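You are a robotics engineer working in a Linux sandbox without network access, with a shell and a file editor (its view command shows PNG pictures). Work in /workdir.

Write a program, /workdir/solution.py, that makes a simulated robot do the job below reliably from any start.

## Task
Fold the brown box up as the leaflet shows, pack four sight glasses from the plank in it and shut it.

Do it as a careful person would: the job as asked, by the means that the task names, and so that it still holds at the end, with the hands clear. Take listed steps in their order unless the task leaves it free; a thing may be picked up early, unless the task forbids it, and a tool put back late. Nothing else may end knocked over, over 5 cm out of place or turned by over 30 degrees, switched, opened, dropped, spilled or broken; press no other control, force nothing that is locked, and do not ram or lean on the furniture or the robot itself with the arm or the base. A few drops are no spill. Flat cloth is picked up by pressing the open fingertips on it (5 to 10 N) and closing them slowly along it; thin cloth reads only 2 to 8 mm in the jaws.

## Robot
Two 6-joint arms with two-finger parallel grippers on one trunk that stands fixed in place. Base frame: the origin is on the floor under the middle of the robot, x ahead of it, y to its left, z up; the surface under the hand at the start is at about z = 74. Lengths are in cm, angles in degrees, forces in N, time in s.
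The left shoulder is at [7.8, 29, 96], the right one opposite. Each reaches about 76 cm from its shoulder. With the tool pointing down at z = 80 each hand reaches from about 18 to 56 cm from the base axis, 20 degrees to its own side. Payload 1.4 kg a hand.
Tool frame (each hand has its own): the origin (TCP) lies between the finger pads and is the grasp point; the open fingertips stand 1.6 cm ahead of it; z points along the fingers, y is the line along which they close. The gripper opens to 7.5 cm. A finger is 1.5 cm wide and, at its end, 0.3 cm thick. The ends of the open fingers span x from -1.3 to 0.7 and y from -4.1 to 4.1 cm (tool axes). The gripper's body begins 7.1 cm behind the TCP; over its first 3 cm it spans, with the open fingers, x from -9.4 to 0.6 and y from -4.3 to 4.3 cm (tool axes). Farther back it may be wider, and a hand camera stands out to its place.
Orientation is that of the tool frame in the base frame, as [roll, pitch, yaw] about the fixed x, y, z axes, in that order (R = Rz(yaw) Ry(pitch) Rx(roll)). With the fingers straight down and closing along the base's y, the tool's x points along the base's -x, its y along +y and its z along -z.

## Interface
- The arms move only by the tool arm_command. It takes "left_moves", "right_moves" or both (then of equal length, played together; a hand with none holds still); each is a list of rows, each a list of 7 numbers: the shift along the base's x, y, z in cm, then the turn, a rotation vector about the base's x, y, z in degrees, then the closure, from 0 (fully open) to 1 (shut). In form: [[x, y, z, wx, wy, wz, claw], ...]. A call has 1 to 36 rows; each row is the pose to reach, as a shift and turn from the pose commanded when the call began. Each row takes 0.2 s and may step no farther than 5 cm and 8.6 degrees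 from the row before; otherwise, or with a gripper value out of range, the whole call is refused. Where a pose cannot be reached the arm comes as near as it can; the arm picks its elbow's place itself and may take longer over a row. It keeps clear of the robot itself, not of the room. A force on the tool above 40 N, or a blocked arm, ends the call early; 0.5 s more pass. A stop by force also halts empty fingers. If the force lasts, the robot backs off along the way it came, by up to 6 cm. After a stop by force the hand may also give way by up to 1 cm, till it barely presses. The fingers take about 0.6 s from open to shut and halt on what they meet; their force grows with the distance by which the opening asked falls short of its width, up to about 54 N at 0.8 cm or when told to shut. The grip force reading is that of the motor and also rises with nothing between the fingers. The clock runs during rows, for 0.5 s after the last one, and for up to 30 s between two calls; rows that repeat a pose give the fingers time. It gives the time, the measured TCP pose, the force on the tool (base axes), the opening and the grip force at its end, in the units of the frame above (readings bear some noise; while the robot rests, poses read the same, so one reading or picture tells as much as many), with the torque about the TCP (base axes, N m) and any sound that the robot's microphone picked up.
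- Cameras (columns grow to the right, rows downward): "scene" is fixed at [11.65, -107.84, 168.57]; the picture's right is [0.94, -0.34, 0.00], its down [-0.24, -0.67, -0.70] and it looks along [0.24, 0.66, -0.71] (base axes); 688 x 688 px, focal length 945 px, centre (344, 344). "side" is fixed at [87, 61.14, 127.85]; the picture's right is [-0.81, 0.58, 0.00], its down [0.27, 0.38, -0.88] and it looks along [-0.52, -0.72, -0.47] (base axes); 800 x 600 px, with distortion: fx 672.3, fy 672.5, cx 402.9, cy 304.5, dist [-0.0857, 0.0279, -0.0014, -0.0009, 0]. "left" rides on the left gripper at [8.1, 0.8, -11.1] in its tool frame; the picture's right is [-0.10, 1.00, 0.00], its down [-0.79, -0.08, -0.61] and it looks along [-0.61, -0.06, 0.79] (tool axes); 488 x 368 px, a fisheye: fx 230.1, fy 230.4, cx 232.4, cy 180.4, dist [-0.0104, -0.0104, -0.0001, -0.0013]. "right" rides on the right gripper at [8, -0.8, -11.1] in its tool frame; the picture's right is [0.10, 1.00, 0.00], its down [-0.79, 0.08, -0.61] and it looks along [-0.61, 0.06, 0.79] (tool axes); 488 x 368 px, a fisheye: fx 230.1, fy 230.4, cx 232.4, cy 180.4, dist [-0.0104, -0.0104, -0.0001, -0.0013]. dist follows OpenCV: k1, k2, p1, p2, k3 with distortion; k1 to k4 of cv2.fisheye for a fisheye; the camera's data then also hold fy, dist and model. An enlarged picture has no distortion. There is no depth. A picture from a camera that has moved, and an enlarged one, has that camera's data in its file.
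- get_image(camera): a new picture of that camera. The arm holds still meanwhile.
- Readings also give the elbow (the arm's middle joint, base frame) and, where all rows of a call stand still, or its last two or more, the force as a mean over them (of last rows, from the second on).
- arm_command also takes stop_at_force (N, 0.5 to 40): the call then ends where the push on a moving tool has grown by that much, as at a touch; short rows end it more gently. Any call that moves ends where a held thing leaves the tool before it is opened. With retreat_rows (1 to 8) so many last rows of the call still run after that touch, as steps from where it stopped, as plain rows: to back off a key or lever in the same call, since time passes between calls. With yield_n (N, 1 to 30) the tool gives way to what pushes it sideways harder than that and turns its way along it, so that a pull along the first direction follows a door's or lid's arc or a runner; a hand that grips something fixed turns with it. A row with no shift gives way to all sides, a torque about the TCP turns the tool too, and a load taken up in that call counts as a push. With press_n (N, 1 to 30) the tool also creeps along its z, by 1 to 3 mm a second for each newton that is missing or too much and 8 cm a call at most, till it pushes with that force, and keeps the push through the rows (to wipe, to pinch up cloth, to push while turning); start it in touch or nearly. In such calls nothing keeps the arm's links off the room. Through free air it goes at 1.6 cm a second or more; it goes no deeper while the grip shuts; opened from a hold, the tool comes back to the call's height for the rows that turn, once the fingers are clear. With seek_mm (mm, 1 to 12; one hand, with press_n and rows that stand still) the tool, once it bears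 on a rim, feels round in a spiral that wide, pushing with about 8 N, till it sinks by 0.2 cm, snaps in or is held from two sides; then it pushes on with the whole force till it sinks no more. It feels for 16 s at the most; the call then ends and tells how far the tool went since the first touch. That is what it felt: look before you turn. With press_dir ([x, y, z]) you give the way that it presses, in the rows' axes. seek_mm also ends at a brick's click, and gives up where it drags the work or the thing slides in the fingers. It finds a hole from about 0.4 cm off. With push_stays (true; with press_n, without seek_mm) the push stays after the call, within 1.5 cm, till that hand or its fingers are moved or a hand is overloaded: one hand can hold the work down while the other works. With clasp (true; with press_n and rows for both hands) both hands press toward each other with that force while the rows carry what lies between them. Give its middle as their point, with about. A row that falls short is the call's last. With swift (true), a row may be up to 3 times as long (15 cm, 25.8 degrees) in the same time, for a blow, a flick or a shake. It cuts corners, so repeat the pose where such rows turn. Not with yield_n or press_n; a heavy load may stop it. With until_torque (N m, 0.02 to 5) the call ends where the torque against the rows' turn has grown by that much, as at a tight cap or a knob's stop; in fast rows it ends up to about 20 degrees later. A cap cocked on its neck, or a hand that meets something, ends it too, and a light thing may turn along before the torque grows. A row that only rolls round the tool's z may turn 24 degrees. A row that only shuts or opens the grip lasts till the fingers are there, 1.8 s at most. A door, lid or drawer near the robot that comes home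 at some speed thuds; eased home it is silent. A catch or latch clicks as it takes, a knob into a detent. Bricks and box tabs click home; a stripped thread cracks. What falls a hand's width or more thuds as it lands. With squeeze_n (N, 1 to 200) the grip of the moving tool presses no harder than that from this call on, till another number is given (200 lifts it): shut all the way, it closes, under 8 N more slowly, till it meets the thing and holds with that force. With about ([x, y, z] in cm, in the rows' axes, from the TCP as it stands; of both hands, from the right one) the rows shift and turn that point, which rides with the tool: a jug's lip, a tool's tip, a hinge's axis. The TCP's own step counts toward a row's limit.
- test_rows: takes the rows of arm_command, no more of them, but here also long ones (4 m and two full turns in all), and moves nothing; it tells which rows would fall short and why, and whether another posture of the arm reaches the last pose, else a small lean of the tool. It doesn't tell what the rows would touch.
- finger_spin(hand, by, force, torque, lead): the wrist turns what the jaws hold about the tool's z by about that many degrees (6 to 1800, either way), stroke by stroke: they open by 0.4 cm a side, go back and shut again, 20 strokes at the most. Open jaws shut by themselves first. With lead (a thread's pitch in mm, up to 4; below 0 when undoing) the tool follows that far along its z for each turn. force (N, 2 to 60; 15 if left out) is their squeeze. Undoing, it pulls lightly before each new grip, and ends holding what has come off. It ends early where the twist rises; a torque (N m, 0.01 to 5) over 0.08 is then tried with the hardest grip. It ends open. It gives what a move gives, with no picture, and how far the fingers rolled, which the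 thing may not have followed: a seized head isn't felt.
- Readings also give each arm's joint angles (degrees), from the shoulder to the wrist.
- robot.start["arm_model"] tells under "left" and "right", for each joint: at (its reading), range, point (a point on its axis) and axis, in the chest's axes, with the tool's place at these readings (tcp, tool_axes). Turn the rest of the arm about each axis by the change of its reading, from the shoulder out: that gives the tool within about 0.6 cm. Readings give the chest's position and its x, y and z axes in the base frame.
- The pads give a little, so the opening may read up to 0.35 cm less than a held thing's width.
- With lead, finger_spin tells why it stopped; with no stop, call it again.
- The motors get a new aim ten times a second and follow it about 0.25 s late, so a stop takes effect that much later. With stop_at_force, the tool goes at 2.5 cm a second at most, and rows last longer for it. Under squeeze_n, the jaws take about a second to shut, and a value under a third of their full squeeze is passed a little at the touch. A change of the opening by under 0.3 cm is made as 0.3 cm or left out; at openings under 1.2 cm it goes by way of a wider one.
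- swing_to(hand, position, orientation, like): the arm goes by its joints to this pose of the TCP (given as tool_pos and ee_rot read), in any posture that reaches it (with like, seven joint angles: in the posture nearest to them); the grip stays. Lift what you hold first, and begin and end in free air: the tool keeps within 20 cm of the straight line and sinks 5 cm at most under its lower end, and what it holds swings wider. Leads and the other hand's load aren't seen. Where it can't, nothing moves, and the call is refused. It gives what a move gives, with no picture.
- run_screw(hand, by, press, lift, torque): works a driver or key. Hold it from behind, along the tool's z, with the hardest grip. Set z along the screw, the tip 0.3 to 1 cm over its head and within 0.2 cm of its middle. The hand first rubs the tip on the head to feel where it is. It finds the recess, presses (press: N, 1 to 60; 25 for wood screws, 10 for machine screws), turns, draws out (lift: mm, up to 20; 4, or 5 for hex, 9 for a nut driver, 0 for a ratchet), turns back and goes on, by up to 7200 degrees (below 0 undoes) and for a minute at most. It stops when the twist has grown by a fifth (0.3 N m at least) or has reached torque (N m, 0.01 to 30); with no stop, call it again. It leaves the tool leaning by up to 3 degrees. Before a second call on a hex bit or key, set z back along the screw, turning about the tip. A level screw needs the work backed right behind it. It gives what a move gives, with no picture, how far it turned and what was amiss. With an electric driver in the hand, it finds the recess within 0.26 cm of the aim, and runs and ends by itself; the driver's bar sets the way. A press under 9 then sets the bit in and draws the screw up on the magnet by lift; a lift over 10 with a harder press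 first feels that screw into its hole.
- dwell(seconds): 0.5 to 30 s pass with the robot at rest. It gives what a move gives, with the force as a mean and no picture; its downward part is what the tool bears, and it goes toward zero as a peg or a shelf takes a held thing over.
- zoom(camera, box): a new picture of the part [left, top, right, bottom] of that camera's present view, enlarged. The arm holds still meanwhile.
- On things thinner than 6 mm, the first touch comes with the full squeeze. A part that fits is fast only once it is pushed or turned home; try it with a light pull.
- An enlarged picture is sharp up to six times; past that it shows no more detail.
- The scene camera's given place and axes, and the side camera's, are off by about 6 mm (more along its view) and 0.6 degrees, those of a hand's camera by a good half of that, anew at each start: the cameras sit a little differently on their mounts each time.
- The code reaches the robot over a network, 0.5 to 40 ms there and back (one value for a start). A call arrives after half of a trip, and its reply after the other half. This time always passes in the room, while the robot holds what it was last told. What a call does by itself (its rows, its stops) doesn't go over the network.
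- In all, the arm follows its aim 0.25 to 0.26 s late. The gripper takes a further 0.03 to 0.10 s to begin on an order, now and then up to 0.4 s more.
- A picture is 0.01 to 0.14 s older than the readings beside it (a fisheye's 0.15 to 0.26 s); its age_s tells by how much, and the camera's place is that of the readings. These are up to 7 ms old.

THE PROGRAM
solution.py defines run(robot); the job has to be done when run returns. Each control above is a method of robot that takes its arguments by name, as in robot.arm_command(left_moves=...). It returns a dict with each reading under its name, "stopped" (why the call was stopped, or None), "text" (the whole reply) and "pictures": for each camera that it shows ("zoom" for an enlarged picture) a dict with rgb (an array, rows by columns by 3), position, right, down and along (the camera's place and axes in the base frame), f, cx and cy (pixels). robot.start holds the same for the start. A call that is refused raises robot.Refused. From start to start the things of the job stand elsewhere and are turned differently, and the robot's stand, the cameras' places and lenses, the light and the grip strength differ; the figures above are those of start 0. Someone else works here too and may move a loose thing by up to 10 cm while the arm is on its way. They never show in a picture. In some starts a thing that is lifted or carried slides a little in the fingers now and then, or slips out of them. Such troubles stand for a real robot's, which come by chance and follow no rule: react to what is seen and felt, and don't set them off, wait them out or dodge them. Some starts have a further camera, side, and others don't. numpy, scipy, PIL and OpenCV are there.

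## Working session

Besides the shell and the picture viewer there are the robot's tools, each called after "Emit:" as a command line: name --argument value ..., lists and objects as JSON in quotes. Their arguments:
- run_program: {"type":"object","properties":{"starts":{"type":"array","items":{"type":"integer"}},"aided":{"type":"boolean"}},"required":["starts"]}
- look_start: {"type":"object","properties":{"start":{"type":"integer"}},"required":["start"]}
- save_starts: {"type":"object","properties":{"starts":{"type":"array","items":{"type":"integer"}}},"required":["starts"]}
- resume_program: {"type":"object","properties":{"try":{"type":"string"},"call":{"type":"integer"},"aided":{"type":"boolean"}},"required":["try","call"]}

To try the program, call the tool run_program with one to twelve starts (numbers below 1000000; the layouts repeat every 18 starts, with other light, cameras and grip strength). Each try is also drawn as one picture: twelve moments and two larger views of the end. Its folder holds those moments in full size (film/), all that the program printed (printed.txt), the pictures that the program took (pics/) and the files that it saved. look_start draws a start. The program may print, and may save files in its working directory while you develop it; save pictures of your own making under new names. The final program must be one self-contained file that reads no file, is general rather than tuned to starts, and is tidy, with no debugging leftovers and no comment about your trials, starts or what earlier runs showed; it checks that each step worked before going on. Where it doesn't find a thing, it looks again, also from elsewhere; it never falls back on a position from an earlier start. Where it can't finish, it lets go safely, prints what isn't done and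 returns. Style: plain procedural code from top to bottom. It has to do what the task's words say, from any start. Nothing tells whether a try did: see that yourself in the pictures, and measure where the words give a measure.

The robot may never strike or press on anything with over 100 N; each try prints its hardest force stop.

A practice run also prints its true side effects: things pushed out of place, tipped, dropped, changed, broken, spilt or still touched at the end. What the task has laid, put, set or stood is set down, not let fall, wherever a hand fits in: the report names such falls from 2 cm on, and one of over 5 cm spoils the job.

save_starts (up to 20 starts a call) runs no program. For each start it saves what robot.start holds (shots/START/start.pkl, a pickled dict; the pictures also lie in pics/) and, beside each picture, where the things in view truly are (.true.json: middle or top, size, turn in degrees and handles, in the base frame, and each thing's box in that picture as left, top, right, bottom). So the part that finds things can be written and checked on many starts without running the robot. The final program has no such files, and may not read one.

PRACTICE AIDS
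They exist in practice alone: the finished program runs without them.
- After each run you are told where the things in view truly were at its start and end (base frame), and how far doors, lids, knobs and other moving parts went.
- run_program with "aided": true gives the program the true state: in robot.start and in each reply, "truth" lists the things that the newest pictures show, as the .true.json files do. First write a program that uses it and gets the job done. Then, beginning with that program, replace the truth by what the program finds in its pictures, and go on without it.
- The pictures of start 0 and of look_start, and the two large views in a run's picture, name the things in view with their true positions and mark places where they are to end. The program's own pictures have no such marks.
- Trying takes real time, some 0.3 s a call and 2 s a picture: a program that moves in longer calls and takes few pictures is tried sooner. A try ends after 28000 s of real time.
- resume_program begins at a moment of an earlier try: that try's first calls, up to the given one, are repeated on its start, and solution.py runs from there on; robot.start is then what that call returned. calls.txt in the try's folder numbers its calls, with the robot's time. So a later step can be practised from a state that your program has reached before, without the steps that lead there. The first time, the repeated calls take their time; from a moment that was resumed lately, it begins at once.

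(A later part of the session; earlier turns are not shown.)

```bash
cd /workdir; cat p1.py p2.py
```

```text
"""Fold the mailer box, pack four sight glasses in it and shut it.

Lengths are in cm, angles in degrees and forces in N. A hand's place is that of the point midway between its
fingertips. The box frame stands on the table under the middle of the base: u runs along the front wall, away from
the robot, v points to the front wall and z up. Directions in the table's plane are azimuths: 0 is +u, 90 is +v.
"""
import re
from contextlib import suppress
from itertools import product
from types import SimpleNamespace

import cv2
import numpy as np
from scipy.optimize import least_squares
from scipy.spatial import cKDTree
from scipy.spatial.distance import cdist
from scipy.spatial.transform import Rotation

TABLE = 74.0
OPEN = 7.5
EX, EY, UP = np.eye(3)
ZERO = np.zeros(3)
HANDS = ('left', 'right')
OTHER = {'left': 'right', 'right': 'left'}
S = SimpleNamespace()  # all that is known about the arms, the table and the box


class Trouble(Exception):
    """A step has not gone as it should."""


# ---------------------------------------------------------------------------------------------- vectors and turns

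def sind(deg):
    return np.sin(np.radians(deg))


def cosd(deg):
    return np.cos(np.radians(deg))


def norm(v):
    return np.linalg.norm(v, axis=-1)


def unit(v):
    return np.asarray(v, float) / norm(v)


def rot(axis, deg):
    """The turn about an axis by an angle, or by each of many."""
    x, y, z = unit(axis)
    K = np.array([[0, -z, y], [z, 0, -x], [-y, x, 0]])
    a = np.radians(deg)[..., None, None]
    return np.eye(3) + np.sin(a) * K + (1 - np.cos(a)) * (K @ K)


def rotvec(R):
    return Rotation.from_matrix(R).as_rotvec(degrees=True)


def from_rotvec(v):
    return Rotation.from_rotvec(v, degrees=True).as_matrix()


def tool(camera, *leans):
    """Fingers down with the camera's side at an azimuth; each (azimuth, angle) then swings the tips that way."""
    R = rot(UP, camera) @ np.diag([1., -1, -1])
    for toward, deg in leans:
        R = rot((sind(toward), -cosd(toward), 0), deg) @ R
    return R


# ------------------------------------------------------------------------------------------------ model of an arm

BASE = {'left': np.array([6., 30, 96]), 'right': np.array([6., -30, 96])}
MAST = np.array([-7., 0])
UPPER_ARM, FOREARM, ELBOW_KINK = 26.4, np.hypot(24.5, 6), np.degrees(np.arctan2(6, 24.5))
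LOWEST = np.array([-140, -88, ELBOW_KINK + 5, -88, -88, -118.])
HIGHEST = np.array([140, 118, 175, 88, 88, 118.])
STIFFNESS = np.array([260, 470, 330, 16, 18, 13.])  # of the joints, N m per radian
FRICTION = np.array([0, 0, 0, .6, .55, .6])  # how far it keeps the joints behind their motors
FLIP = np.diag([-1., 1, -1])
CAPSULES = [  # link (hand, wrist, forearm, upper arm), both ends, radius, the share of the opening that it moves by
    (0, (-.2, 0, -.4), (-1.2, 0, -6.6), .5, .5),
    (0, (-.2, 0, -.4), (-1.2, 0, -6.6), .5, -.5),
    (0, (-.5, 0, -7.6), (-9.5, 0, -7.6), 1.2, 0),
    (0, (1, 3.9, -10.3), (-9.5, 4.2, -8.9), .6, 0),
    (0, (1, -3.9, -10.3), (-9.5, -4.2, -8.9), .6, 0),
    (0, (-4.4, 0, -11.6), (-4.4, 0, -18.2), 2.9, 0),
    (0, (-2, 0, -12.8), (9, 0, -13.6), 1.2, 0),
    (1, (0, 0, 0), (.5, 0, -7.9), 3.3, 0),
    (1, (2.6, 0, -5), (7.2, 0, -7.1), 3.3, 0),
    (2, (-24.5, 0, .5), (.5, 0, 0), 4.1, 0),
    (3, (0, 0, 0), (0, 0, -26), 4.5, 0)]
BALL_AT = np.vstack([np.linspace(c[1], c[2], 8) for c in CAPSULES])
BALL_LINK, BALL_RADIUS, BALL_SHARE = (np.repeat([c[i] for c in CAPSULES], 8) for i in (0, 3, 4))


def links(hand, q):
    """For joint angles: the fingertips' place, the tool's axes, the joints' places and axes, the links' axes."""
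    q = np.asarray(q, float)
    plane = rot(UP, q[..., 0])
    upper = plane @ rot(EY, q[..., 1])
    fore = plane @ rot(EY, q[..., 1] + q[..., 2] - 90)
    wrist = plane @ rot(EY, q[..., 1] + q[..., 2] + q[..., 3] - 180)
    R = wrist @ rot(EX, q[..., 4]) @ rot(UP, q[..., 5]) @ FLIP
    shoulder = BASE[hand] + 2 * plane[..., 0]
    elbow = shoulder + UPPER_ARM * upper[..., 2]
    bend = elbow + fore @ [24.5, 0, 6]
    centre = bend - 7.4 * wrist[..., 2]
    places = np.stack([shoulder - 2 * plane[..., 0], shoulder, elbow, bend, centre, centre], -2)
    axes = np.stack([plane[..., 2], plane[..., 1], plane[..., 1], plane[..., 1], wrist[..., 0], -R[..., 2]], -2)
    return centre + R @ [4.4, 0, 18.23], R, places, axes, (wrist, fore, upper)


def solve(hand, p, R, least_bend=12):
    """Joint angles for a pose. Beyond reach the elbow's angle falls under the straight arm's."""
    d = p - R @ [4.4, 0, 18.23] - BASE[hand]
    q1 = np.degrees(np.arctan2(d[..., 1], d[..., 0]))
    M = rot(UP, -q1) @ R @ FLIP
    pitch = np.degrees(np.arctan2(M[..., 0, 2], M[..., 2, 2]))
    q5 = -np.degrees(np.arcsin(np.clip(M[..., 1, 2], -1, 1)))
    q6 = np.degrees(np.arctan2(M[..., 1, 0], M[..., 1, 1]))
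    r, z = norm(d[..., :2]) - 2 + 7.4 * sind(pitch), d[..., 2] + 7.4 * cosd(pitch)
    c = (r * r + z * z - UPPER_ARM ** 2 - FOREARM ** 2) / (2 * UPPER_ARM * FOREARM)
    bend = np.degrees(np.arccos(np.clip(c, -1, 1)) - np.arccosh(np.maximum(c, 1)))
    b = np.maximum(bend, least_bend)
    q2 = np.degrees(np.arctan2(r, z) - np.arctan2(FOREARM * sind(b), UPPER_ARM + FOREARM * cosd(b)))
    return np.stack([q1, q2, bend + ELBOW_KINK, pitch - q2 - b - ELBOW_KINK + 180, q5, q6], -1)


def motors_for(hand, p, R):
    """The motors' angles that truly bring the hand to a pose."""
    return solve(hand, p - S.error[hand][6:9], R) - S.error[hand][:6]


def pose_at(hand, q):
    """Where the hand truly is with the motors at these angles."""
    p, R = links(hand, q + S.error[hand][:6])[:2]
    return p + S.error[hand][6:9], R


def balls(hand, q, w, truly=True):
    """Centres of the balls that fill the arm: as it truly stands, or as the robot believes."""
    error = S.error[hand] * truly
    p, R, places, _, (wrist, fore, upper) = links(hand, q + error[:6])
    frames = np.stack([R, wrist, fore, upper], -3)[..., BALL_LINK, :, :]
    origins = np.stack([p, places[..., 3, :], places[..., 3, :], places[..., 2, :]], -2)[..., BALL_LINK, :]
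    return origins + np.einsum('...ij,...j->...i', frames, BALL_AT + w * BALL_SHARE[:, None] * EY) + error[6:9]


def shelf_gap(points):
    """How far points are from the shelf that carries the arms."""
    return norm(np.maximum(np.abs(points - [4.1, 0, 82.3]) - [12.2, 43, 2.6], 0))


def reach_room(hand, q):
    """How far a posture is from the joints' stops, from the straight arm and from the robot's body."""
    stops = np.minimum(q - LOWEST, HIGHEST - q).min(-1)
    stretch = (q[..., 2] - ELBOW_KINK - 12 + min(0, S.error[hand][2])) / 3
    b = balls(hand, q, 0, False)
    shelf_or_column = np.minimum(shelf_gap(b), norm(b[..., :2] - BASE[hand][:2]) - 4) - BALL_RADIUS
    mast = norm(b[..., :2] - MAST) - 4 - BALL_RADIUS
    return np.min([stops, stretch, shelf_or_column[..., BALL_LINK < 2].min(-1), mast.min(-1)], 0)


def arm_gap(hand, q, w):
    """The gap to the other arm."""
    other, gaps = OTHER[hand], []
    for truly in (True, False):
        mine = balls(hand, q, w, truly)
        d = cdist(mine.reshape(-1, 3), balls(other, S.motors[other], opening(other), truly)) - BALL_RADIUS
        gaps.append((d.min(1).reshape(mine.shape[:-1]) - BALL_RADIUS).min(-1))
    return np.minimum(*gaps)


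# ------------------------------------------------------------------------------------------------------- readings

def read_pose(hand, reading):
    R = Rotation.from_euler('xyz', reading[hand + '_ee_rot'], degrees=True).as_matrix()
    return np.array(reading[hand + '_tool_pos']) + 1.6 * R[:, 2], R


def pose(hand):
    return pose_at(hand, solve(hand, *read_pose(hand, S.reading), 0))


def here(hand):
    """Where the point of the tool that is being steered has got to."""
    p, R = pose(hand)
    return p + R @ S.aim[hand]['at']


def force(hand):
    return np.array(S.reading[hand + '_contact_force'])


def load_centre(hand):
    """Where the table bears the hand, from between its fingertips."""
    moment = 100 * np.array(S.reading[hand + '_moment']) + np.cross(-1.6 * pose(hand)[1][:, 2], force(hand))
    return np.cross(UP, moment) / max(5, force(hand)[2])


def opening(hand):
    return S.reading[hand + '_opening']


def grip(hand):
    return S.reading[hand + '_finger_force']


# --------------------------------------------------------------------------------------------------------- motion
# An aim is a dict: the point `at` of the tool is to be at p, with the tool's axes R and the opening w, while the
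# force F acts on it. `bias` is what the joints are given on top to overcome their friction. A waypoint holds the
# entries that change, and may ask for at least n rows.

STILL = dict(n=2)  # a waypoint that lets the joints settle


def take_over(hand, w):
    """Go on from where the hand is, as the robot does after a stop."""
    S.sent[hand] = read_pose(hand, S.reading)
    S.motors[hand] = solve(hand, *S.sent[hand], 0)
    S.lead[hand] = S.motors[hand], np.zeros(6)
    at = S.aim[hand]['at'] if hand in S.aim else ZERO
    p, R = pose(hand)
    S.aim[hand] = dict(p=p + R @ at, R=R, w=w, F=ZERO, at=at, bias=np.zeros(6))


def steer_by(hand, at):
    aim = S.aim[hand]
    S.aim[hand] = dict(aim, p=aim['p'] + aim['R'] @ (at - aim['at']), at=at)


def command_for(hand, aim):
    """The motors' angles for an aim, allowing for the joints' give under its force."""
    q = motors_for(hand, aim['p'] - aim['R'] @ aim['at'], aim['R'])
    q[2] = max(q[2], ELBOW_KINK + 12 - S.error[hand][2])
    places, axes = links(hand, q)[2:4]
    torque = np.sum(axes * np.cross((aim['p'] - places) / 100, aim['F']), 1)
    return q - np.degrees(torque / STIFFNESS) + aim['bias']


def overcome_friction(hand, q):
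    """Lead each joint by what its friction takes, in the way that it last moved."""
    before, lead = S.lead[hand]
    S.lead[hand] = q, np.clip(lead + 4 * (q - before), -FRICTION, FRICTION)
    return np.clip(q + S.lead[hand][1], LOWEST + .3, HIGHEST - .3)


def strides(a, b, step, turn):
    """How many rows it takes from one pose to another."""
    return int(np.ceil(max(norm(b[0] - a[0]) / step, norm(rotvec(b[1] @ a[1].T)) / turn, 1e-3)))


def aims_through(hand, waypoints, step, turn):
    aims, a = [], S.aim[hand]
    for waypoint in waypoints:
        b = {key: waypoint.get(key, a[key]) for key in a}
        n = max(waypoint.get('n', 1), strides(*(links(hand, command_for(hand, x)) for x in (a, b)), step, turn))
        for t in np.arange(1, n + 1) / n:
            aim = {key: a[key] + t * (b[key] - a[key]) for key in a}
            aims.append(dict(aim, R=from_rotvec(t * rotvec(b['R'] @ a['R'].T)) @ a['R']))
        a = b
    return aims


def move_hands(waypoints, step=3.5, turn=7.5, restarts=5, **options):
    """Take one hand or both through waypoints. Tells whether they got through without a stop by force."""
    aims = {hand: aims_through(hand, ways, step, turn) for hand, ways in waypoints.items()}
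    rows, last = [], {hand: S.motors[hand] for hand in aims}
    for i in range(max(map(len, aims.values()))):
        aim = {hand: aims[hand][min(i, len(aims[hand]) - 1)] for hand in aims}
        q = {hand: overcome_friction(hand, command_for(hand, aim[hand])) for hand in aims}
        n = max(strides(links(hand, last[hand]), links(hand, q[hand]), 4.5, 8.45) for hand in aims)
        n += n > 1
        rows += [{hand: (aim[hand], last[hand] + (q[hand] - last[hand]) * k / n) for hand in aims}
                 for k in range(1, n + 1)]
        last = q
    while rows:
        batch, moves = rows[:36], {}
        for hand in aims:
            (p0, R0), (p, R) = S.sent[hand], links(hand, [row[hand][1] for row in batch])[:2]
            claw = [np.clip(1 - row[hand][0]['w'] / OPEN, 0, 1) for row in batch]
            shift = p - p0 - 1.6 * (R[..., 2] - R0[:, 2])
            moves[hand + '_moves'] = np.c_[shift, rotvec(R @ R0.T), claw].tolist()
        S.reading = S.robot.arm_command(**moves, **options)
        S.heard += str(S.reading.get('heard', ''))
        for hand in aims:
            S.aim[hand], S.motors[hand] = batch[-1][hand]
            S.sent[hand] = links(hand, S.motors[hand])[:2]
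        short = [str(text) for key, text in S.reading.items() if 'out of reach' in key]
        why = S.reading['stopped'] or ' '.join(short)
        if why:
            for hand in HANDS if 'limit' in why else aims:
                take_over(hand, S.aim[hand]['w'])
            if not restarts or any(float(cm) > 3 for cm in re.findall(r'short by ([\d.]+) cm', why)):
                raise Trouble('an arm could not get where it was sent')
            if S.reading['stopped'] and 'left the tool' not in why:
                return False
            rest = rows[int(re.search(r'row (\d+)', why)[1]) - (not short):]
            waypoints = {hand: [row[hand][0] for row in rest] for hand in aims}
            return not rest or move_hands(waypoints, 4.4, 8.4, restarts - 1, **options)
        rows = rows[36:]
    return True


def move(hand, *waypoints, **options):
    return move_hands({hand: waypoints}, **options)


def wait(seconds):
    S.reading = S.robot.dwell(seconds=seconds)
    S.heard += str(S.reading.get('heard', ''))


def trim(hand, tries=3):
    """Take out what sag and friction leave between the hand and its aim."""
    for _ in range(tries):
        aim = S.aim[hand]
        if norm(aim['p'] - here(hand)) < .15:
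            return
        places, axes = links(hand, S.motors[hand])[2:4]
        effect = np.c_[np.radians(np.cross(axes, aim['p'] - places)), .12 * axes]
        off = np.r_[aim['p'] - here(hand), .12 * rotvec(aim['R'] @ pose(hand)[1].T)]
        change = np.linalg.solve(effect @ effect.T + .001 * np.eye(6), effect @ off)
        bias = aim['bias'] + change / max(1, np.abs(change).max() / 3)
        move(hand, dict(bias=bias / max(1, np.abs(bias).max() / 6)))


def touch_down(hand, height):
    """Sink in small steps till something of about this height bears the hand."""
    before = force(hand)[2]
    for _ in range(14):
        move(hand, dict(p=S.aim[hand]['p'] - .2 * UP))
        z = here(hand)[2]
        if force(hand)[2] - before > (4 if z < height + .3 else 9) and z - S.aim[hand]['p'][2] > .05:
            return
    raise Trouble('the hand found nothing to bear on')


def press(hand, newtons, tries=4):
    """Press down with this force where the hand stands."""
    move(hand, dict(p=here(hand), F=newtons * UP, n=3))
    for _ in range(tries):
        missing = newtons * UP - force(hand)
        if norm(missing) < 2.5:
            return
        move(hand, dict(p=here(hand), F=S.aim[hand]['F'] + .6 * missing, n=2))


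def keep_pressing(hand, newtons):
    """The force to ask for next so that the hand goes on pressing down this hard."""
    return S.aim[hand]['F'] + .7 * (newtons - force(hand)[2]) * UP


def land(hand, p, R, at=ZERO, high=4):
    """Set a point of the open hand down on p."""
    move(hand, dict(p=p + high * UP, R=R, w=OPEN, F=ZERO, at=at), STILL)
< truncated lines 361-410 >
...tions there, and the panels' numbers."""
    rows = []
    for i, (_, _, _, outline) in enumerate(PANELS.values()):
        for a, b in zip(np.array(outline), np.roll(outline, -1, 0)):
            n = max(2, int(norm(b - a) / .45))
            rows += [[*(a + (k + .5) / n * (b - a)), z, *unit(b - a), 0, i] for z in (0, CARD) for k in range(n)]
    rows = np.array(rows)
    return rows[:, :3], rows[:, 3:6], rows[:, 6].astype(int)


def face_points():
    """Points spread evenly over all panels, and the panels' numbers."""
    rows = np.array([(u, v, CARD / 2, i) for i, panel in enumerate(PANELS.values())
                     for u, v in product(np.arange(-12, 12.1, 1.2), np.arange(-32.5, 18, 1.2))
                     if cv2.pointPolygonTest(np.float32(panel[3]), (u, v), False) >= 0])
    return rows[:, :3], rows[:, 3].astype(int)


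CARD = .3
SIDES = {1: 'far', -1: 'near'}
PANELS = die_cut()
RIM, RIM_WAY, RIM_PANEL = rim_points()
FACE, FACE_PANEL = face_points()


def box_frame(box):
    return (rot(UP, box['psi']) @ rot(EX, -box['pitch']) @ rot(EY, box['roll']),
            np.array([box['x'], box['y'], TABLE + box['z']]))


def frame_numbers(B, origin):
    """The entries of a state that put the box frame there."""
    psi, tip, roll = Rotation.from_matrix(B).as_euler('ZXY', degrees=True)
    return dict(x=origin[0], y=origin[1], z=origin[2] - TABLE, psi=psi, pitch=-tip, roll=roll)


def panel_frames(box):
    """For each panel the turn and shift that take it from the flat drawing to its place in the room."""
    frames = {None: box_frame(box)}
    for name, (parent, crease, way, _) in PANELS.items():
        R, t = frames[parent]
        if box.get(name):
            Q, a = rot((way[1], -way[0], 0), box[name]), np.array([*crease, CARD / 2])
            R, t = R @ Q, t + R @ (a - Q @ a)
        frames[name] = R, t
    del frames[None]
    return frames


def in_room(box, points, panels):
    R, t = map(np.array, zip(*panel_frames(box).values()))
    return np.einsum('nij,nj->ni', R[panels], points) + t[panels]


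def point(u, v, z):
    B, origin = box_frame(S.box)
    return origin + B @ [u, v, z]


def vector(u, v, z):
    return box_frame(S.box)[0] @ [u, v, z]


def facing(camera, *leans):
    return box_frame(S.box)[0] @ tool(camera, *leans)


# ------------------------------------------------------------------------------------------------------- pictures

def true_camera(name, picture, read, error):
    """A camera's place and axes, given how far the arm and the camera's mount are off."""
    position, axes = picture['position'], np.c_[picture['right'], picture['down'], picture['along']]
    if name not in HANDS:
        return position + error[9:12], from_rotvec(error[12:]) @ axes
    p, R = links(name, solve(name, *read, 0) + error[:6])[:2]
    on_tool = read[1].T @ (position - read[0]) + error[9:12]
    return p + error[6:9] + R @ on_tool, R @ from_rotvec(error[12:]) @ read[1].T @ axes


def to_pixels(view, camera, points):
    x, y, z = np.moveaxis((points - camera[0]) @ camera[1], -1, 0)
    lens = view['picture']
    if lens.get('model') == 'fisheye':
        r = np.hypot(x, y) + 1e-9
        angle = np.minimum(np.arctan2(r, z), 1.7)
        scale = angle * np.polyval([*lens['dist'][::-1], 1], angle * angle) / r
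    else:
        scale = 1 / np.maximum(z, 1e-3)
    return np.stack([lens['cx'] + lens['f'] * x * scale, lens['cy'] + lens.get('fy', lens['f']) * y * scale], -1)


def sample(image, pixels):
    flat = np.clip(pixels, -9, 9999).reshape(-1, 1, 2).astype(np.float32) - .5
    parts = [cv2.remap(image, flat[i:i + 30000], None, cv2.INTER_LINEAR) for i in range(0, len(flat), 30000)]
    return np.concatenate(parts).reshape(pixels.shape[:-1])


def blur(image, sigma):
    return cv2.GaussianBlur(image.astype(np.float32), (0, 0), sigma)


TABLE_COLOUR = np.array([64, 85, 69])  # in white light


def make_view(name, picture, reading):
    """A picture with its camera and with maps of what looks like card, table, robot and glass, and of its gradients."""
    rgb = blur(picture['rgb'], .7)
    r, g, b = np.moveaxis(rgb, -1, 0)
    green = (g > 1.1 * r) & (g > 1.04 * b) & (g > 25)
    if green.sum() > 2000:
        S.gain[name] = TABLE_COLOUR / np.median(rgb[green], 0)
    r, g, b = np.moveaxis(rgb * S.gain.get(name, 1), -1, 0)
    red, yellow, light = (r - g) / (r + g + 12), (g - b) / (g + b + 12), (r + g + b) / 3
    brown = np.minimum(red / .08, yellow / .11) * (yellow < .35)
    colour = np.hypot(red, yellow)
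    blind = (colour < .075) & (light < 100) | (light < 16)
    slopes = np.gradient(np.log(blur(picture['rgb'].mean(2), .8) + 12))[::-1]
    read = read_pose(name, reading) if name in HANDS else None
    return dict(name=name, picture=picture, read=read, camera=true_camera(name, picture, read, S.error[name]),
                brown=brown, colour=colour, blind=np.float32(blind), table=np.float32((red < -.07) & (yellow > 0)),
                card=np.float32(np.where(blind, 0, np.where(brown > .55, 1, -1))),
                blue=np.clip((b - r) / 100, 0, 1) * (b > g + 8), slopes=slopes)


def look(*names):
    """Views from cameras, once the arms have come to rest."""
    wait(.5)
    return [make_view(name, S.robot.get_image(camera=name)['pictures'][name], S.reading) for name in names]


# ------------------------------------------------------------------------------- fitting the model to the pictures

def nudged(view, box):
    """The camera of a view with the small errors that a fit has allowed it."""
    d = [box.get((id(view), i), 0) for i in range(6)]
    return view['camera'][0] + d[:3], from_rotvec(d[3:]) @ view['camera'][1]


def silhouette(view, pixels, scale, with_edges):
    mask = np.zeros(np.multiply(view['brown'].shape, scale), np.uint8)
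    corners = np.int32(np.round((scale * np.clip(pixels, -3000, 3000) - .5) * 16))
    for i in range(len(PANELS)):
        low, high = (corners[(RIM_PANEL == i) & (RIM[:, 2] == z)] for z in (0, CARD))
        cv2.fillPoly(mask, [low], 1, shift=4)
        cv2.fillPoly(mask, [high], 1, shift=4)
        for quad in np.stack([low, high, np.roll(high, 1, 0), np.roll(low, 1, 0)], 1) if with_edges else ():
            cv2.fillConvexPoly(mask, quad, 1, shift=4)
    return mask.astype(np.float32)


def cover(views, box):
    """The area of card that the model covers in the views, less the area of other things."""
    rim = in_room(box, RIM, RIM_PANEL)
    return sum((silhouette(v, to_pixels(v, v['camera'], rim), 1, False) * v['card']).sum() for v in views)


def rim_in_view(view, box):
    """The rim points' pixels, the rim's normals there, and whether it is seen from the side."""
    camera = nudged(view, box)
    pixels = to_pixels(view, camera, in_room(box, RIM, RIM_PANEL))
    along = to_pixels(view, camera, in_room(box, RIM + .2 * RIM_WAY, RIM_PANEL)) - pixels
    return pixels, along[:, ::-1] * [1, -1] / (norm(along)[:, None] + 1e-9), norm(along) > .25


def outline(view, box):
    """The rim points on the model's silhouette: their numbers, pixels and outward normals."""
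    pixels, normal, sideways = rim_in_view(view, box)
    probes = pixels[:, None] + normal[:, None] * np.array([-4, -1.2, 1.2, 4])[:, None]
    inside = sample(silhouette(view, pixels, 2, True), 2 * probes) > .5
    side = 1 * (inside[:, 1] & ~inside[:, 2] & ~inside[:, 3]) - (inside[:, 2] & ~inside[:, 1] & ~inside[:, 0])
    shown = (pixels > 3).all(1) & (pixels < np.array(view['brown'].shape[::-1]) - 3).all(1)
    i = np.flatnonzero((side != 0) & shown & sideways)
    return i, pixels[i], normal[i] * side[i, None]


def card_edges(view, pixels, normals, reach):
    """Whether the card ends within reach along each normal, and where."""
    steps = np.arange(-reach - 3, reach + 3.6, .5)
    probes = pixels[:, None] + normals[:, None] * steps[:, None]
    brown, blind = sample(view['brown'], probes), sample(view['blind'], probes)
    j = np.arange(6, len(steps) - 7)
    inside, outside = np.maximum(brown[:, j - 3], brown[:, j - 5]), np.minimum(brown[:, j + 4], brown[:, j + 6])
    middle = (np.minimum(inside, 1.1) + outside) / 2
    ends = (inside > .7) & (outside < .45) & (brown[:, j] >= middle) & (brown[:, j + 1] < middle)
    ends &= np.minimum(blind[:, j + 4], blind[:, j + 7]) < .5
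    at = steps[j] + .5 * (brown[:, j] - middle) / np.maximum(brown[:, j] - brown[:, j + 1], 1e-6)
    nearest = np.argmin(np.where(ends, np.abs(steps[j]), 1e3), 1)
    return ends.any(1), at[np.arange(len(pixels)), nearest]


def fit(views, box, spread, reaches=(14, 8, 5, 3, 3)):
    """Change the state, within its spread, till its silhouette lies on the card's edges.

    Gives the state, the covariance of the entries in `spread`, and whether the views bear the state out.
    """
    spreads = {**spread, **{(id(v), i): .08 if i < 3 else .25 for v in views for i in range(6)}}
    names, sigma = list(spreads), np.array(list(spreads.values()), float)
    start = np.array([box.get(name, 0.) for name in names])
    values, firmness = start, np.diag(sigma ** -2)

    def state(values):
        return {**box, **dict(zip(names, values))}

    def misfit(values):
        x = state(values)
        return np.concatenate([np.sum((to_pixels(v, nudged(v, x), in_room(x, RIM[i], RIM_PANEL[i])) - to) * n, 1)
                               for v, i, to, n in found])

    for reach in reaches:
        found = []
        for view in views:
            i, pixels, normals = outline(view, state(values))
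            if len(i):
                ok, at = card_edges(view, pixels, normals, reach)
                found.append((view, i[ok], (pixels + at[:, None] * normals)[ok], normals[ok]))
        if sum(len(f[1]) for f in found) < 10:
            break
        off = misfit(values)
        J = np.array([misfit(values + .05 * e) - off for e in np.eye(len(names))]).T / .05
        change, scale = np.zeros(len(names)), max(.6, reach / 4)
        for _ in range(5):
            weight = (1 + ((off + J @ change) / scale) ** 2) ** -2 / (2 * scale) ** 2
            firmness = J.T @ (J * weight[:, None]) + np.diag(sigma ** -2)
            change = -np.linalg.solve(firmness, J.T @ (weight * off) + (values - start) / sigma ** 2)
        values = values + change
    good, bad = agreement(views, state(values))
    n = len(spread)
    return ({**box, **dict(zip(spread, values))}, np.linalg.inv(firmness)[:n, :n], good > 50 and bad < .2 * good)


def agreement(views, box):
    """How many points of the silhouette the views bear out, and how many they contradict."""
    good = bad = 0
    for view in views:
        i, pixels, normals = outline(view, box)
        if len(i):
            ok = card_edges(view, pixels, normals, 2)[0]
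            eye = view['camera'][0]
            rays = in_room(box, RIM[i], RIM_PANEL[i]) - eye
            bare = clearance(eye + rays * (TABLE - eye[2]) / np.minimum(rays[:, 2:], -.1)) > 1.5  # no plank behind
            probes = pixels + normals * np.array([-3, 3, 8, 14, 22])[:, None, None]
            table = sample(view['table'], probes) > .9
            wrong = table[0] | (sample(view['card'], probes[1]) > .9) & table[2:].any(0) & bare
            good, bad = good + ok.sum(), bad + (wrong & ~ok).sum()
    return good, bad


def search(views, box, reach, turn):
    """States, the likeliest first, with the box shifted and turned on the table to where the views show card."""
    steps = np.linspace(-reach, reach, 2 * min(17, round(reach)) + 1)
    shifts = np.array([(x, y, 0) for x, y in product(steps, steps)])
    found = []
    for psi in box['psi'] + np.arange(-turn, turn + 1, 5):
        points = in_room(dict(box, psi=psi), FACE[::4], FACE_PANEL[::4]) + shifts[:, None]
        score = sum(sample(v['card'], to_pixels(v, v['camera'], points)).sum(1) for v in views)
        x, y, _ = shifts[np.argmax(score)]
        found.append((score.max(), dict(box, x=box['x'] + x, y=box['y'] + y, psi=(psi + 180) % 360 - 180)))
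    return [state for _, state in sorted(found, key=lambda f: -f[0])]


def credit(views, box, strictness=2):
    good, bad = agreement(views, box)
    return good - strictness * bad


def measure(views, box, spread, guesses):
    """Fit the state, starting from each of the guessed angles of some panels; gives what `fit` does for the best."""
    for name, angles in guesses.items():
        fits = [fit(views, dict(box, **{name: angle}), spread)[0] for angle in angles]
        box = max(fits, key=lambda x: credit(views, x, 7))
    return fit(views, box, spread)


ON_TABLE = dict(x=2, y=2, psi=5)


def see(spread=None, guesses=None, cameras=HANDS):
    """Bring the box's state up to date. If it is not where it was, search for it with the scene camera too."""
    spread, guesses = {**ON_TABLE, **(spread or {})}, guesses or {}
    views = look(*cameras)
    box, _, sure = measure(views, S.box, spread, guesses)
    if not sure:
        views += look(*(name for name in (*HANDS, 'scene') if name not in cameras))
        tries = [measure(views, x, spread, guesses) for x in [S.box] + search(views, S.box, 14, 25)[:3]]
        box, _, sure = max(tries, key=lambda t: (t[2], cover(views, t[0])))
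    if not sure:
        raise Trouble('the box is not to be seen as it should be')
    S.box = box
    return views


def flap_angle(views, name):
    """The angle at which a flap's rim lies on edges in the pictures, also where it stands before other card."""
    _, crease, way, _ = PANELS[name]
    i = (RIM_PANEL == list(PANELS).index(name)) & ((RIM[:, :2] - crease) @ way > .8)

    def merit(angle):
        box = dict(S.box, **{name: angle})
        total = credit(views, box, 4) / 80
        for view in views:
            pixels, normals, _ = rim_in_view(view, box)
            probes = pixels[i] + normals[i] * np.arange(-1.5, 2)[:, None, None]
            slope = np.abs(sum(sample(image, probes) * n for image, n in zip(view['slopes'], normals[i].T))).max(0)
            total += np.mean(np.minimum(slope / .06, 1) * (sample(view['brown'], probes).max(0) > .6))
        return total

    return max(np.arange(-48. if name.endswith(' ear') else 0., 112, 4), key=merit)


GLASS_RADIUS, GLASS_HEIGHT, PLANK_HEIGHT = 2.6, 2., .8


def find_glasses(view, floor):
    """The feet of the blue rings that stand on something of this height."""
    xs, ys = np.arange(10, 75, .15), np.arange(-55, 50, .15)
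    grid = np.stack(np.meshgrid(xs, ys, TABLE + floor + GLASS_HEIGHT, indexing='ij'), -1)[:, :, 0]
    r = np.hypot(*np.mgrid[-22:23, -22:23]) * .15
    ring, rest = np.abs(r - GLASS_RADIUS + .3) < .25, (np.abs(r - GLASS_RADIUS - .4) < .25) | (r < 1.3)
    kernel = np.float32(ring / ring.sum() - rest / rest.sum())
    score = cv2.filter2D(sample(view['blue'], to_pixels(view, view['camera'], grid)), -1, kernel)
    feet = []
    while score.max() > .2:
        top = grid[np.unravel_index(np.argmax(score), score.shape)]
        feet.append(top - GLASS_HEIGHT * UP)
        score[norm(grid - top) < 1.8 * GLASS_RADIUS] = 0
    return feet
```

```bash
cd /workdir; sed -n 355,376p p1.py; sed -n 1,40p p2.py; cat p3.py
```

```text
    return S.aim[hand]['F'] + .7 * (newtons - force(hand)[2]) * UP


def land(hand, p, R, at=ZERO, high=4):
    """Set a point of the open hand down on p."""
    move(hand, dict(p=p + high * UP, R=R, w=OPEN, F=ZERO, at=at), STILL)
    trim(hand, 1)
    move(hand, dict(p=p + .8 * UP), STILL, step=1.5)
    trim(hand, 2)
    touch_down(hand, p[2])


def lift(hand, height=8):
    """Stop pressing and rise till the fingertips are this high over the table."""
    steer_by(hand, ZERO)
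    p = S.aim[hand]['p']
    move(hand, dict(F=ZERO), dict(p=p + max(0, TABLE + height - p[2]) * UP, bias=np.zeros(6)))


def let_go(hand, w=4.):
    move(hand, dict(p=here(hand), w=w, F=ZERO, n=3), squeeze_n=200)
    lift(hand)


# ----------------------------------------------------------------------------------------------- model of the box
# The box's state is a dict: the place x, y, z of its frame, the turns psi, pitch and roll, and each panel's angle.

def die_cut():
    """For each panel: the panel it hangs on, a point of the crease, the way it lies when flat, and its outline."""
    def mirrored(half):
        return half + [(-u, v) for u, v in half[::-1]]

    panels = {
        'base': (None, (0, 0), (0, 1), mirrored([(8.25, -8.68), (8.25, 8.65)])),
        'front': ('base', (0, 8.65), (0, 1), mirrored([(8.3, 8.65), (8.3, 12.97)])),
        'top': ('front', (0, 12.97), (0, 1), mirrored([(7.85, 12.97), (7.85, 13.72)])),
        'inner': ('top', (0, 13.72), (0, 1),
                  mirrored([(7.7, 13.72), (7.7, 17.7), (6.2, 17.7), (6.2, 18), (2.9, 18), (2.9, 17.7)])),
        'back': ('base', (0, -8.68), (0, -1), mirrored([(8.3, -13.05), (8.3, -8.68)])),
        'lid': ('back', (0, -13.05), (0, -1), mirrored([(7.78, -29.35), (7.78, -13.05)])),
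        'tuck': ('lid', (0, -29.35), (0, -1), mirrored([(6.05, -32.8), (7.2, -29.35)]))}
    for s, side in SIDES.items():
        for name, parent, crease, way, outline in (
                (side, 'base', (8.25, 0), (s, 0), [(8.25, -8.35), (12.48, -8.35), (12.48, 8.35), (8.25, 8.35)]),
                (side + ' front ear', side, (0, 8.33), (0, 1),
                 [(8.45, 8.33), (12.3, 8.33), (12.3, 11.9), (11.3, 13.9), (8.45, 13.9)]),
                (side + ' back ear', side, (0, -8.33), (0, -1),
                 [(8.45, -13.4), (11.3, -13.4), (12.3, -11.6), (12.3, -8.33), (8.45, -8.33)]),
                (side + ' wing', 'lid', (7.78, 0), (s, 0),
                 [(7.78, -28.7), (11.2, -27.4), (11.2, -17.7), (10.3, -15), (7.78, -13.65)])):
            panels[name] = parent, (s * crease[0], crease[1]), way, [(s * u, v) for u, v in outline][::s]
    return panels


def rim_points():
    """Points along both faces of all panels' edges, the edges' directions there, and the panels' numbers."""
    rows = []
    for i, (_, _, _, outline) in enumerate(PANELS.values()):
        for a, b in zip(np.array(outline), np.roll(outline, -1, 0)):
            n = max(2, int(norm(b - a) / .45))
            rows += [[*(a + (k + .5) / n * (b - a)), z, *unit(b - a), 0, i] for z in (0, CARD) for k in range(n)]
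    rows = np.array(rows)


# ------------------------------------------------------------------------------------- planning where the arms go

def path_room(hand, q, w, card):
    """For postures: the room to the arm's own limits, the other arm, the table's things, the box, and ahead."""
    b = balls(hand, q, w)
    return np.stack([reach_room(hand, q), arm_gap(hand, q, w), (b[..., 2] - BALL_RADIUS).min(-1) - TABLE - 5,
                     (card.query(b, distance_upper_bound=8)[0] - BALL_RADIUS).min(-1),
                     58 - (b[..., 0] + BALL_RADIUS).max(-1)], -1).clip(max=2)


def go(hand, p, R, w=None):
    """Take the hand to a pose through free air, by its joints and round whatever is in the way."""
    steer_by(hand, ZERO)
    aim, card = S.aim[hand], cKDTree(in_room(S.box, FACE, FACE_PANEL))
    w = aim['w'] if w is None else w
    widest = max(w, opening(hand))
    ends = np.array([motors_for(hand, aim['p'], aim['R']), motors_for(hand, p, R)])
    ends[:, 2] = np.maximum(ends[:, 2], ELBOW_KINK + 12 - S.error[hand][2])
    room_at_ends = path_room(hand, ends, widest, card)
    chance, best, least = np.random.default_rng(0), None, np.inf
    corners = np.linspace(*ends, 4)
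    for scatter, count in ((0, 1), (8, 30), (20, 60), (35, 60), (12, 40), (6, 40)):
        routes = np.repeat([corners if scatter > 15 or best is None else best], count, 0).astype(float)
        routes[:, 1:3] += scatter * (chance.normal(size=(count, 1, 6)) + .5 * chance.normal(size=(count, 2, 6)))
        q = np.concatenate([np.linspace(routes[:, i], routes[:, i + 1], 12, axis=1) for i in range(3)], 1)
        needed = np.min([room + .1 * np.abs(q - end).max(-1)[..., None] for end, room in zip(ends, room_at_ends)], 0)
        lack = (np.minimum(needed, 2) - path_room(hand, q, widest, card)).max((1, 2)).clip(0)
        cost = norm(np.diff(routes, axis=1)).sum(1) + 300 * lack
        if cost.min() < least:
            best, least, short = routes[np.argmin(cost)], cost.min(), lack[np.argmin(cost)]
        if short < .4:
            break
    if short > 1.3 or room_at_ends[1, 1] < .3:
        raise Trouble(f'there is no free way for the {hand} hand')
    length = np.r_[0, np.cumsum(np.abs(np.diff(best, axis=0)).max(1) + 1e-6)]
    stops = np.linspace(0, length[-1], int(length[-1] / 4.5) + 2)[1:]
    q = np.array([np.interp(stops, length, joint) for joint in best.T]).T
    waypoints = [dict(p=p, R=R, w=w, F=ZERO, bias=np.zeros(6)) for p, R in zip(*pose_at(hand, q))]
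    move(hand, *waypoints, STILL, step=4.4, turn=8.4)


def hover(hand, waypoint):
    """Go to a waypoint through free air and settle on it."""
    at = waypoint.get('at', ZERO)
    go(hand, waypoint['p'] - waypoint['R'] @ at, waypoint['R'], waypoint.get('w'))
    steer_by(hand, at)
    trim(hand)


def tip_poses(waypoints):
    return (np.array([x['p'] - x['R'] @ x.get('at', ZERO) for x in waypoints]), np.array([x['R'] for x in waypoints]))


def choose(hand, waypoints_for, choices, enough=4):
    """The first choice whose waypoints leave the arm enough room, or else the roomiest; a retry asks for more."""
    rooms = []
    for choice in choices:
        waypoints = waypoints_for(choice)
        q = motors_for(hand, *tip_poses(waypoints))
        rooms.append(min(reach_room(hand, q).min(), 1.5 * arm_gap(hand, q, waypoints[0].get('w', OPEN)).min()))
    return choices[np.argmax(np.minimum(rooms, enough + 3 * S.retries))]


def viewpoint(target, azimuth, height, distance, roll=0):
    """A waypoint from which the hand's camera looks at a target past the open fingers."""
    R = tool(azimuth + roll, (azimuth + 180, 90 - height))
    R = R @ rot(EY, 12)
    return dict(p=target - distance * R @ rot(EY, -12) @ UP - R @ [8, 0, -12.7], R=R, w=OPEN)


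def watch(hand, target, azimuths, heights, distances, aside=-np.inf):
    """Look at a target from the first of these places that suits the arm, the hand keeping to its own side."""
    ways = [viewpoint(target, azimuth, height, distance, roll) for distance, height, azimuth, roll
            in product(distances, heights, azimuths, (0, 45, -45, 90, -90))]
    q = motors_for(hand, *tip_poses(ways))
    off = (np.sign(BASE[hand][1]) * (balls(hand, q, OPEN)[..., 1] - target[1]))[:, BALL_LINK < 2].min(-1)
    room = path_room(hand, q, OPEN, cKDTree(in_room(S.box, FACE, FACE_PANEL))).min(-1)
    way = ways[np.argmax(np.min([reach_room(hand, q) / 2 - 1, room, (off - aside) / 3 + 2], 0))]
    go(hand, way['p'], way['R'], OPEN)


def stand_by(hand):
    """Have the idle hand watch the box from well off."""
    if hand == 'left':
        watch(hand, point(0, 0, 2), (95, 110, 125), (45, 36), (42, 48), 24)
    else:
        watch(hand, point(0, 0, 2), (245, 230, 215), (45, 37, 30), (42, 36), 14)


def take_stock(*names):
    """Look at the box from well off and find the angles of these panels anew."""
    for hand in HANDS:
        stand_by(hand)
    walls = [name for name in names if any(panel[0] == name for panel in PANELS.values()) or name == 'inner']
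    views = see(dict.fromkeys(walls, 12), dict.fromkeys(walls, (8, 35, 62, 90)))
    S.box.update({name: flap_angle(views, name) for name in names if name not in walls})
    peek('stock', False)  # dev


def park(hand):
    """Take the hand out of the other's way."""
    go(hand, BASE[hand] * [1, 1.5, 1] + [24, 0, 0], tool(180))


# -------------------------------------------------------------------------- finding the blank, calibrating the arms

ERROR_SPREAD = np.repeat([3, 1.2, .25, .35], [6, 3, 3, 3])  # joints' offsets, the arm's place, mount's shift and turn
FREE_POSE = dict(x=3, y=3, z=3, psi=6, pitch=8, roll=8)
FINGER_POINTS = np.array([[.65, -3.9, 0], [.65, 3.9, 0]])


def find_blank():
    """Find the flat blank with the scene camera; if the arms hide it, put them aside and look again."""
    for _ in range(2):
        views = look('scene')
        tries = [fit(views, x, ON_TABLE) for x in search(views, dict(S.box, x=42, y=-12, z=0, psi=0), 34, 180)[:6]]
        box, _, sure = max(tries, key=lambda t: (t[2], cover(views, t[0])))
        if sure:
            S.box = box
            return views
        for hand in HANDS:
            park(hand)
    raise Trouble('the flat box is nowhere to be seen')


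def survey_poses(hand, count):
    """Poses from which the hand's camera sees the blank, as unlike each other as can be."""
    target = point(0, -8 if hand == 'right' else 3, 0)
    ways = [viewpoint(target, azimuth, height, 27, roll) for height, azimuth, roll
            in product((75, 58, 45), range(0, 360, 30), (0, 45, -45, 90, -90))]
    q = motors_for(hand, *tip_poses(ways))
    room = np.minimum(reach_room(hand, q) - 3, path_room(hand, q, OPEN, cKDTree([ZERO])).min(-1))
    good = list(np.flatnonzero((room >= min(2, np.sort(room)[-3 * count])) & (q[:, 1] > -25)))
    chosen = good[:1]
    while len(chosen) < count:
        chosen.append(max(good, key=lambda i: norm((q[chosen] - q[i]) * [1.5, 1, 1, 1, 1.5, .6]).min()))
    return [ways[i] for i in sorted(chosen, key=lambda i: q[i, 5])]


def fingertip_pixels(views):
    """Where the open fingers' points are in a hand's pictures: they stay grey while the background changes."""
    view, colour = views[0], blur(np.mean([np.minimum(v['colour'], .2) for v in views], 0), .5)
    p, R = view['read']
    tips = []
    for x, y in np.int32(to_pixels(view, true_camera(view['name'], view['picture'], view['read'], np.zeros(15)),
                                   p + FINGER_POINTS @ R.T)):
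        patch = colour[y - 22:y + 30, x - 22:x + 22]
        grey = np.uint8(patch < (np.median(patch[:8]) + np.percentile(patch, 3)) / 2)
        labels = cv2.connectedComponents(grey)[1]
        rows, columns = np.nonzero(labels == np.argmax(np.bincount(labels[grey > 0])))
        top = rows <= rows.min() + 1
        tips.append([x - 21.5 + columns[top].mean(), y - 22 + rows.min()])
    return np.array(tips)


def solve_errors(sightings):
    """The errors of arms and cameras, and the blank's place, that best explain how each view showed the blank."""
    names = (*HANDS, 'scene')
    firsts = {hand: next(view for view, _, _ in sightings if view['name'] == hand) for hand in HANDS}
    tips = {hand: fingertip_pixels([view for view, _, _ in sightings if view['name'] == hand]) for hand in HANDS}

    def unpack(values):
        errors = dict(zip(names, values[3:].reshape(3, 15) * ERROR_SPREAD * [[1], [1], [2.5]]))
        return dict(S.box, x=values[0], y=values[1], psi=values[2]), errors

    def misfit(values):
        box, errors = unpack(values)
        (B, origin), parts = box_frame(box), []
        for view, seen, whiten in sightings:
            position, axes = true_camera(view['name'], view['picture'], view['read'], errors[view['name']])
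            Q = view['camera'][1] @ axes.T
            shown = frame_numbers(Q @ B, view['camera'][0] + Q @ (origin - position))
            parts.append(whiten @ [(shown[key] - seen[key] + 180) % 360 - 180 for key in FREE_POSE])
        for hand, view in firsts.items():
            p, R = view['read']
            camera = true_camera(hand, view['picture'], view['read'], errors[hand] * (np.arange(15) >= 9))
            parts.append((to_pixels(view, camera, p + FINGER_POINTS @ R.T) - tips[hand]).ravel() / 1.2)
        return np.concatenate([*parts, values[3:]])

    start = np.r_[S.box['x'], S.box['y'], S.box['psi'], np.zeros(45)]
    result = least_squares(misfit, least_squares(misfit, start, max_nfev=8).x, loss='soft_l1', f_scale=2, max_nfev=12)
    return *unpack(result.x), norm(result.fun[:6 * len(sightings)].reshape(-1, 6))


def sighting(view):
    """The blank's pose as one view shows it, and the matrix that weighs a misfit of it; None if it does not."""
    fits = [fit([view], x, FREE_POSE, (22, 14, 8, 5, 3, 3)) for x in [S.box, *search([view], S.box, 7, 10)[:3]]]
    box, covariance, sure = max(fits, key=lambda f: credit([view], f[0]))
    return (view, box, np.linalg.cholesky(np.linalg.inv(covariance)).T) if sure else None


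def calibrate():
    """Look at the flat blank from many postures and work out how far the arms and cameras are from their readings."""
    views = find_blank()
    park('left')
    for hand in ('right', 'left'):
        for way in survey_poses(hand, 6):
            go(hand, way['p'], way['R'], OPEN)
            views += look(hand)
        park(hand)
    views += look('scene')
    sightings = [found for found in map(sighting, views) if found]
    while True:
        names = [view['name'] for view, _, _ in sightings]
        if min(map(names.count, HANDS)) < 4 or names.count('scene') < 2:
            raise Trouble('the views of the flat box do not agree')
        box, errors, misfits = solve_errors(sightings)
        if misfits.max() < 6:
            break
        del sightings[np.argmax(misfits)]
    S.box, S.error = box, errors
    for view in views:
        view['camera'] = true_camera(view['name'], view['picture'], view['read'], errors[view['name']])
    for hand in HANDS:
        p, R = pose_at(hand, S.motors[hand])
        S.aim[hand] = dict(S.aim[hand], p=p, R=R)
    map_table(views)


MAP_ORIGIN, MAP_STEP, MAP_SHAPE = np.array([5., -85.]), .5, (150, 270)


def map_table(views):
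    """Note where the table's near edge runs and how far each spot of the table is from other things."""
    cells = np.stack([*np.indices(MAP_SHAPE) * MAP_STEP + MAP_ORIGIN[:, None, None], np.full(MAP_SHAPE, TABLE)], -1)
    free = np.zeros(MAP_SHAPE, bool)
    for view in views:
        bare = sample(cv2.erode(view['table'], np.ones((3, 3))), to_pixels(view, view['camera'], cells)) > .5
        free |= bare & (norm(cells - view['camera'][0]) < 2.6 * (view['camera'][0][2] - TABLE))
    middle = np.abs(cells[0, :, 1] - S.box['y']) < 30
    S.edge = np.percentile(cells[np.argmax(free, 0), 0, 0][middle & free.any(0)], 20) - MAP_STEP
    free |= cKDTree(in_room(S.box, FACE, FACE_PANEL)).query(cells)[0] < 2.2
    free |= cells[..., 0] < S.edge + 1.5
    S.clear = cv2.distanceTransform(np.uint8(free), cv2.DIST_L2, 5) * MAP_STEP


def clearance(points):
    """How far points are from the other things on the table, seen from above."""
    return sample(S.clear, (points[..., 1::-1] - MAP_ORIGIN[::-1]) / MAP_STEP + .5)


def begin(robot):
    S.robot, S.reading, S.heard, S.retries = robot, robot.start, '', 0
    S.error = {name: np.zeros(15) for name in (*HANDS, 'scene')}
    S.box = dict(x=0., y=0., z=-TABLE, psi=0., pitch=0., roll=0., **dict.fromkeys(PANELS, 0.))
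    S.aim, S.sent, S.motors, S.lead, S.gain = {}, {}, {}, {}, {}
    S.clear = np.full(MAP_SHAPE, 99, np.float32)
    for hand in HANDS:
        take_over(hand, OPEN)
```

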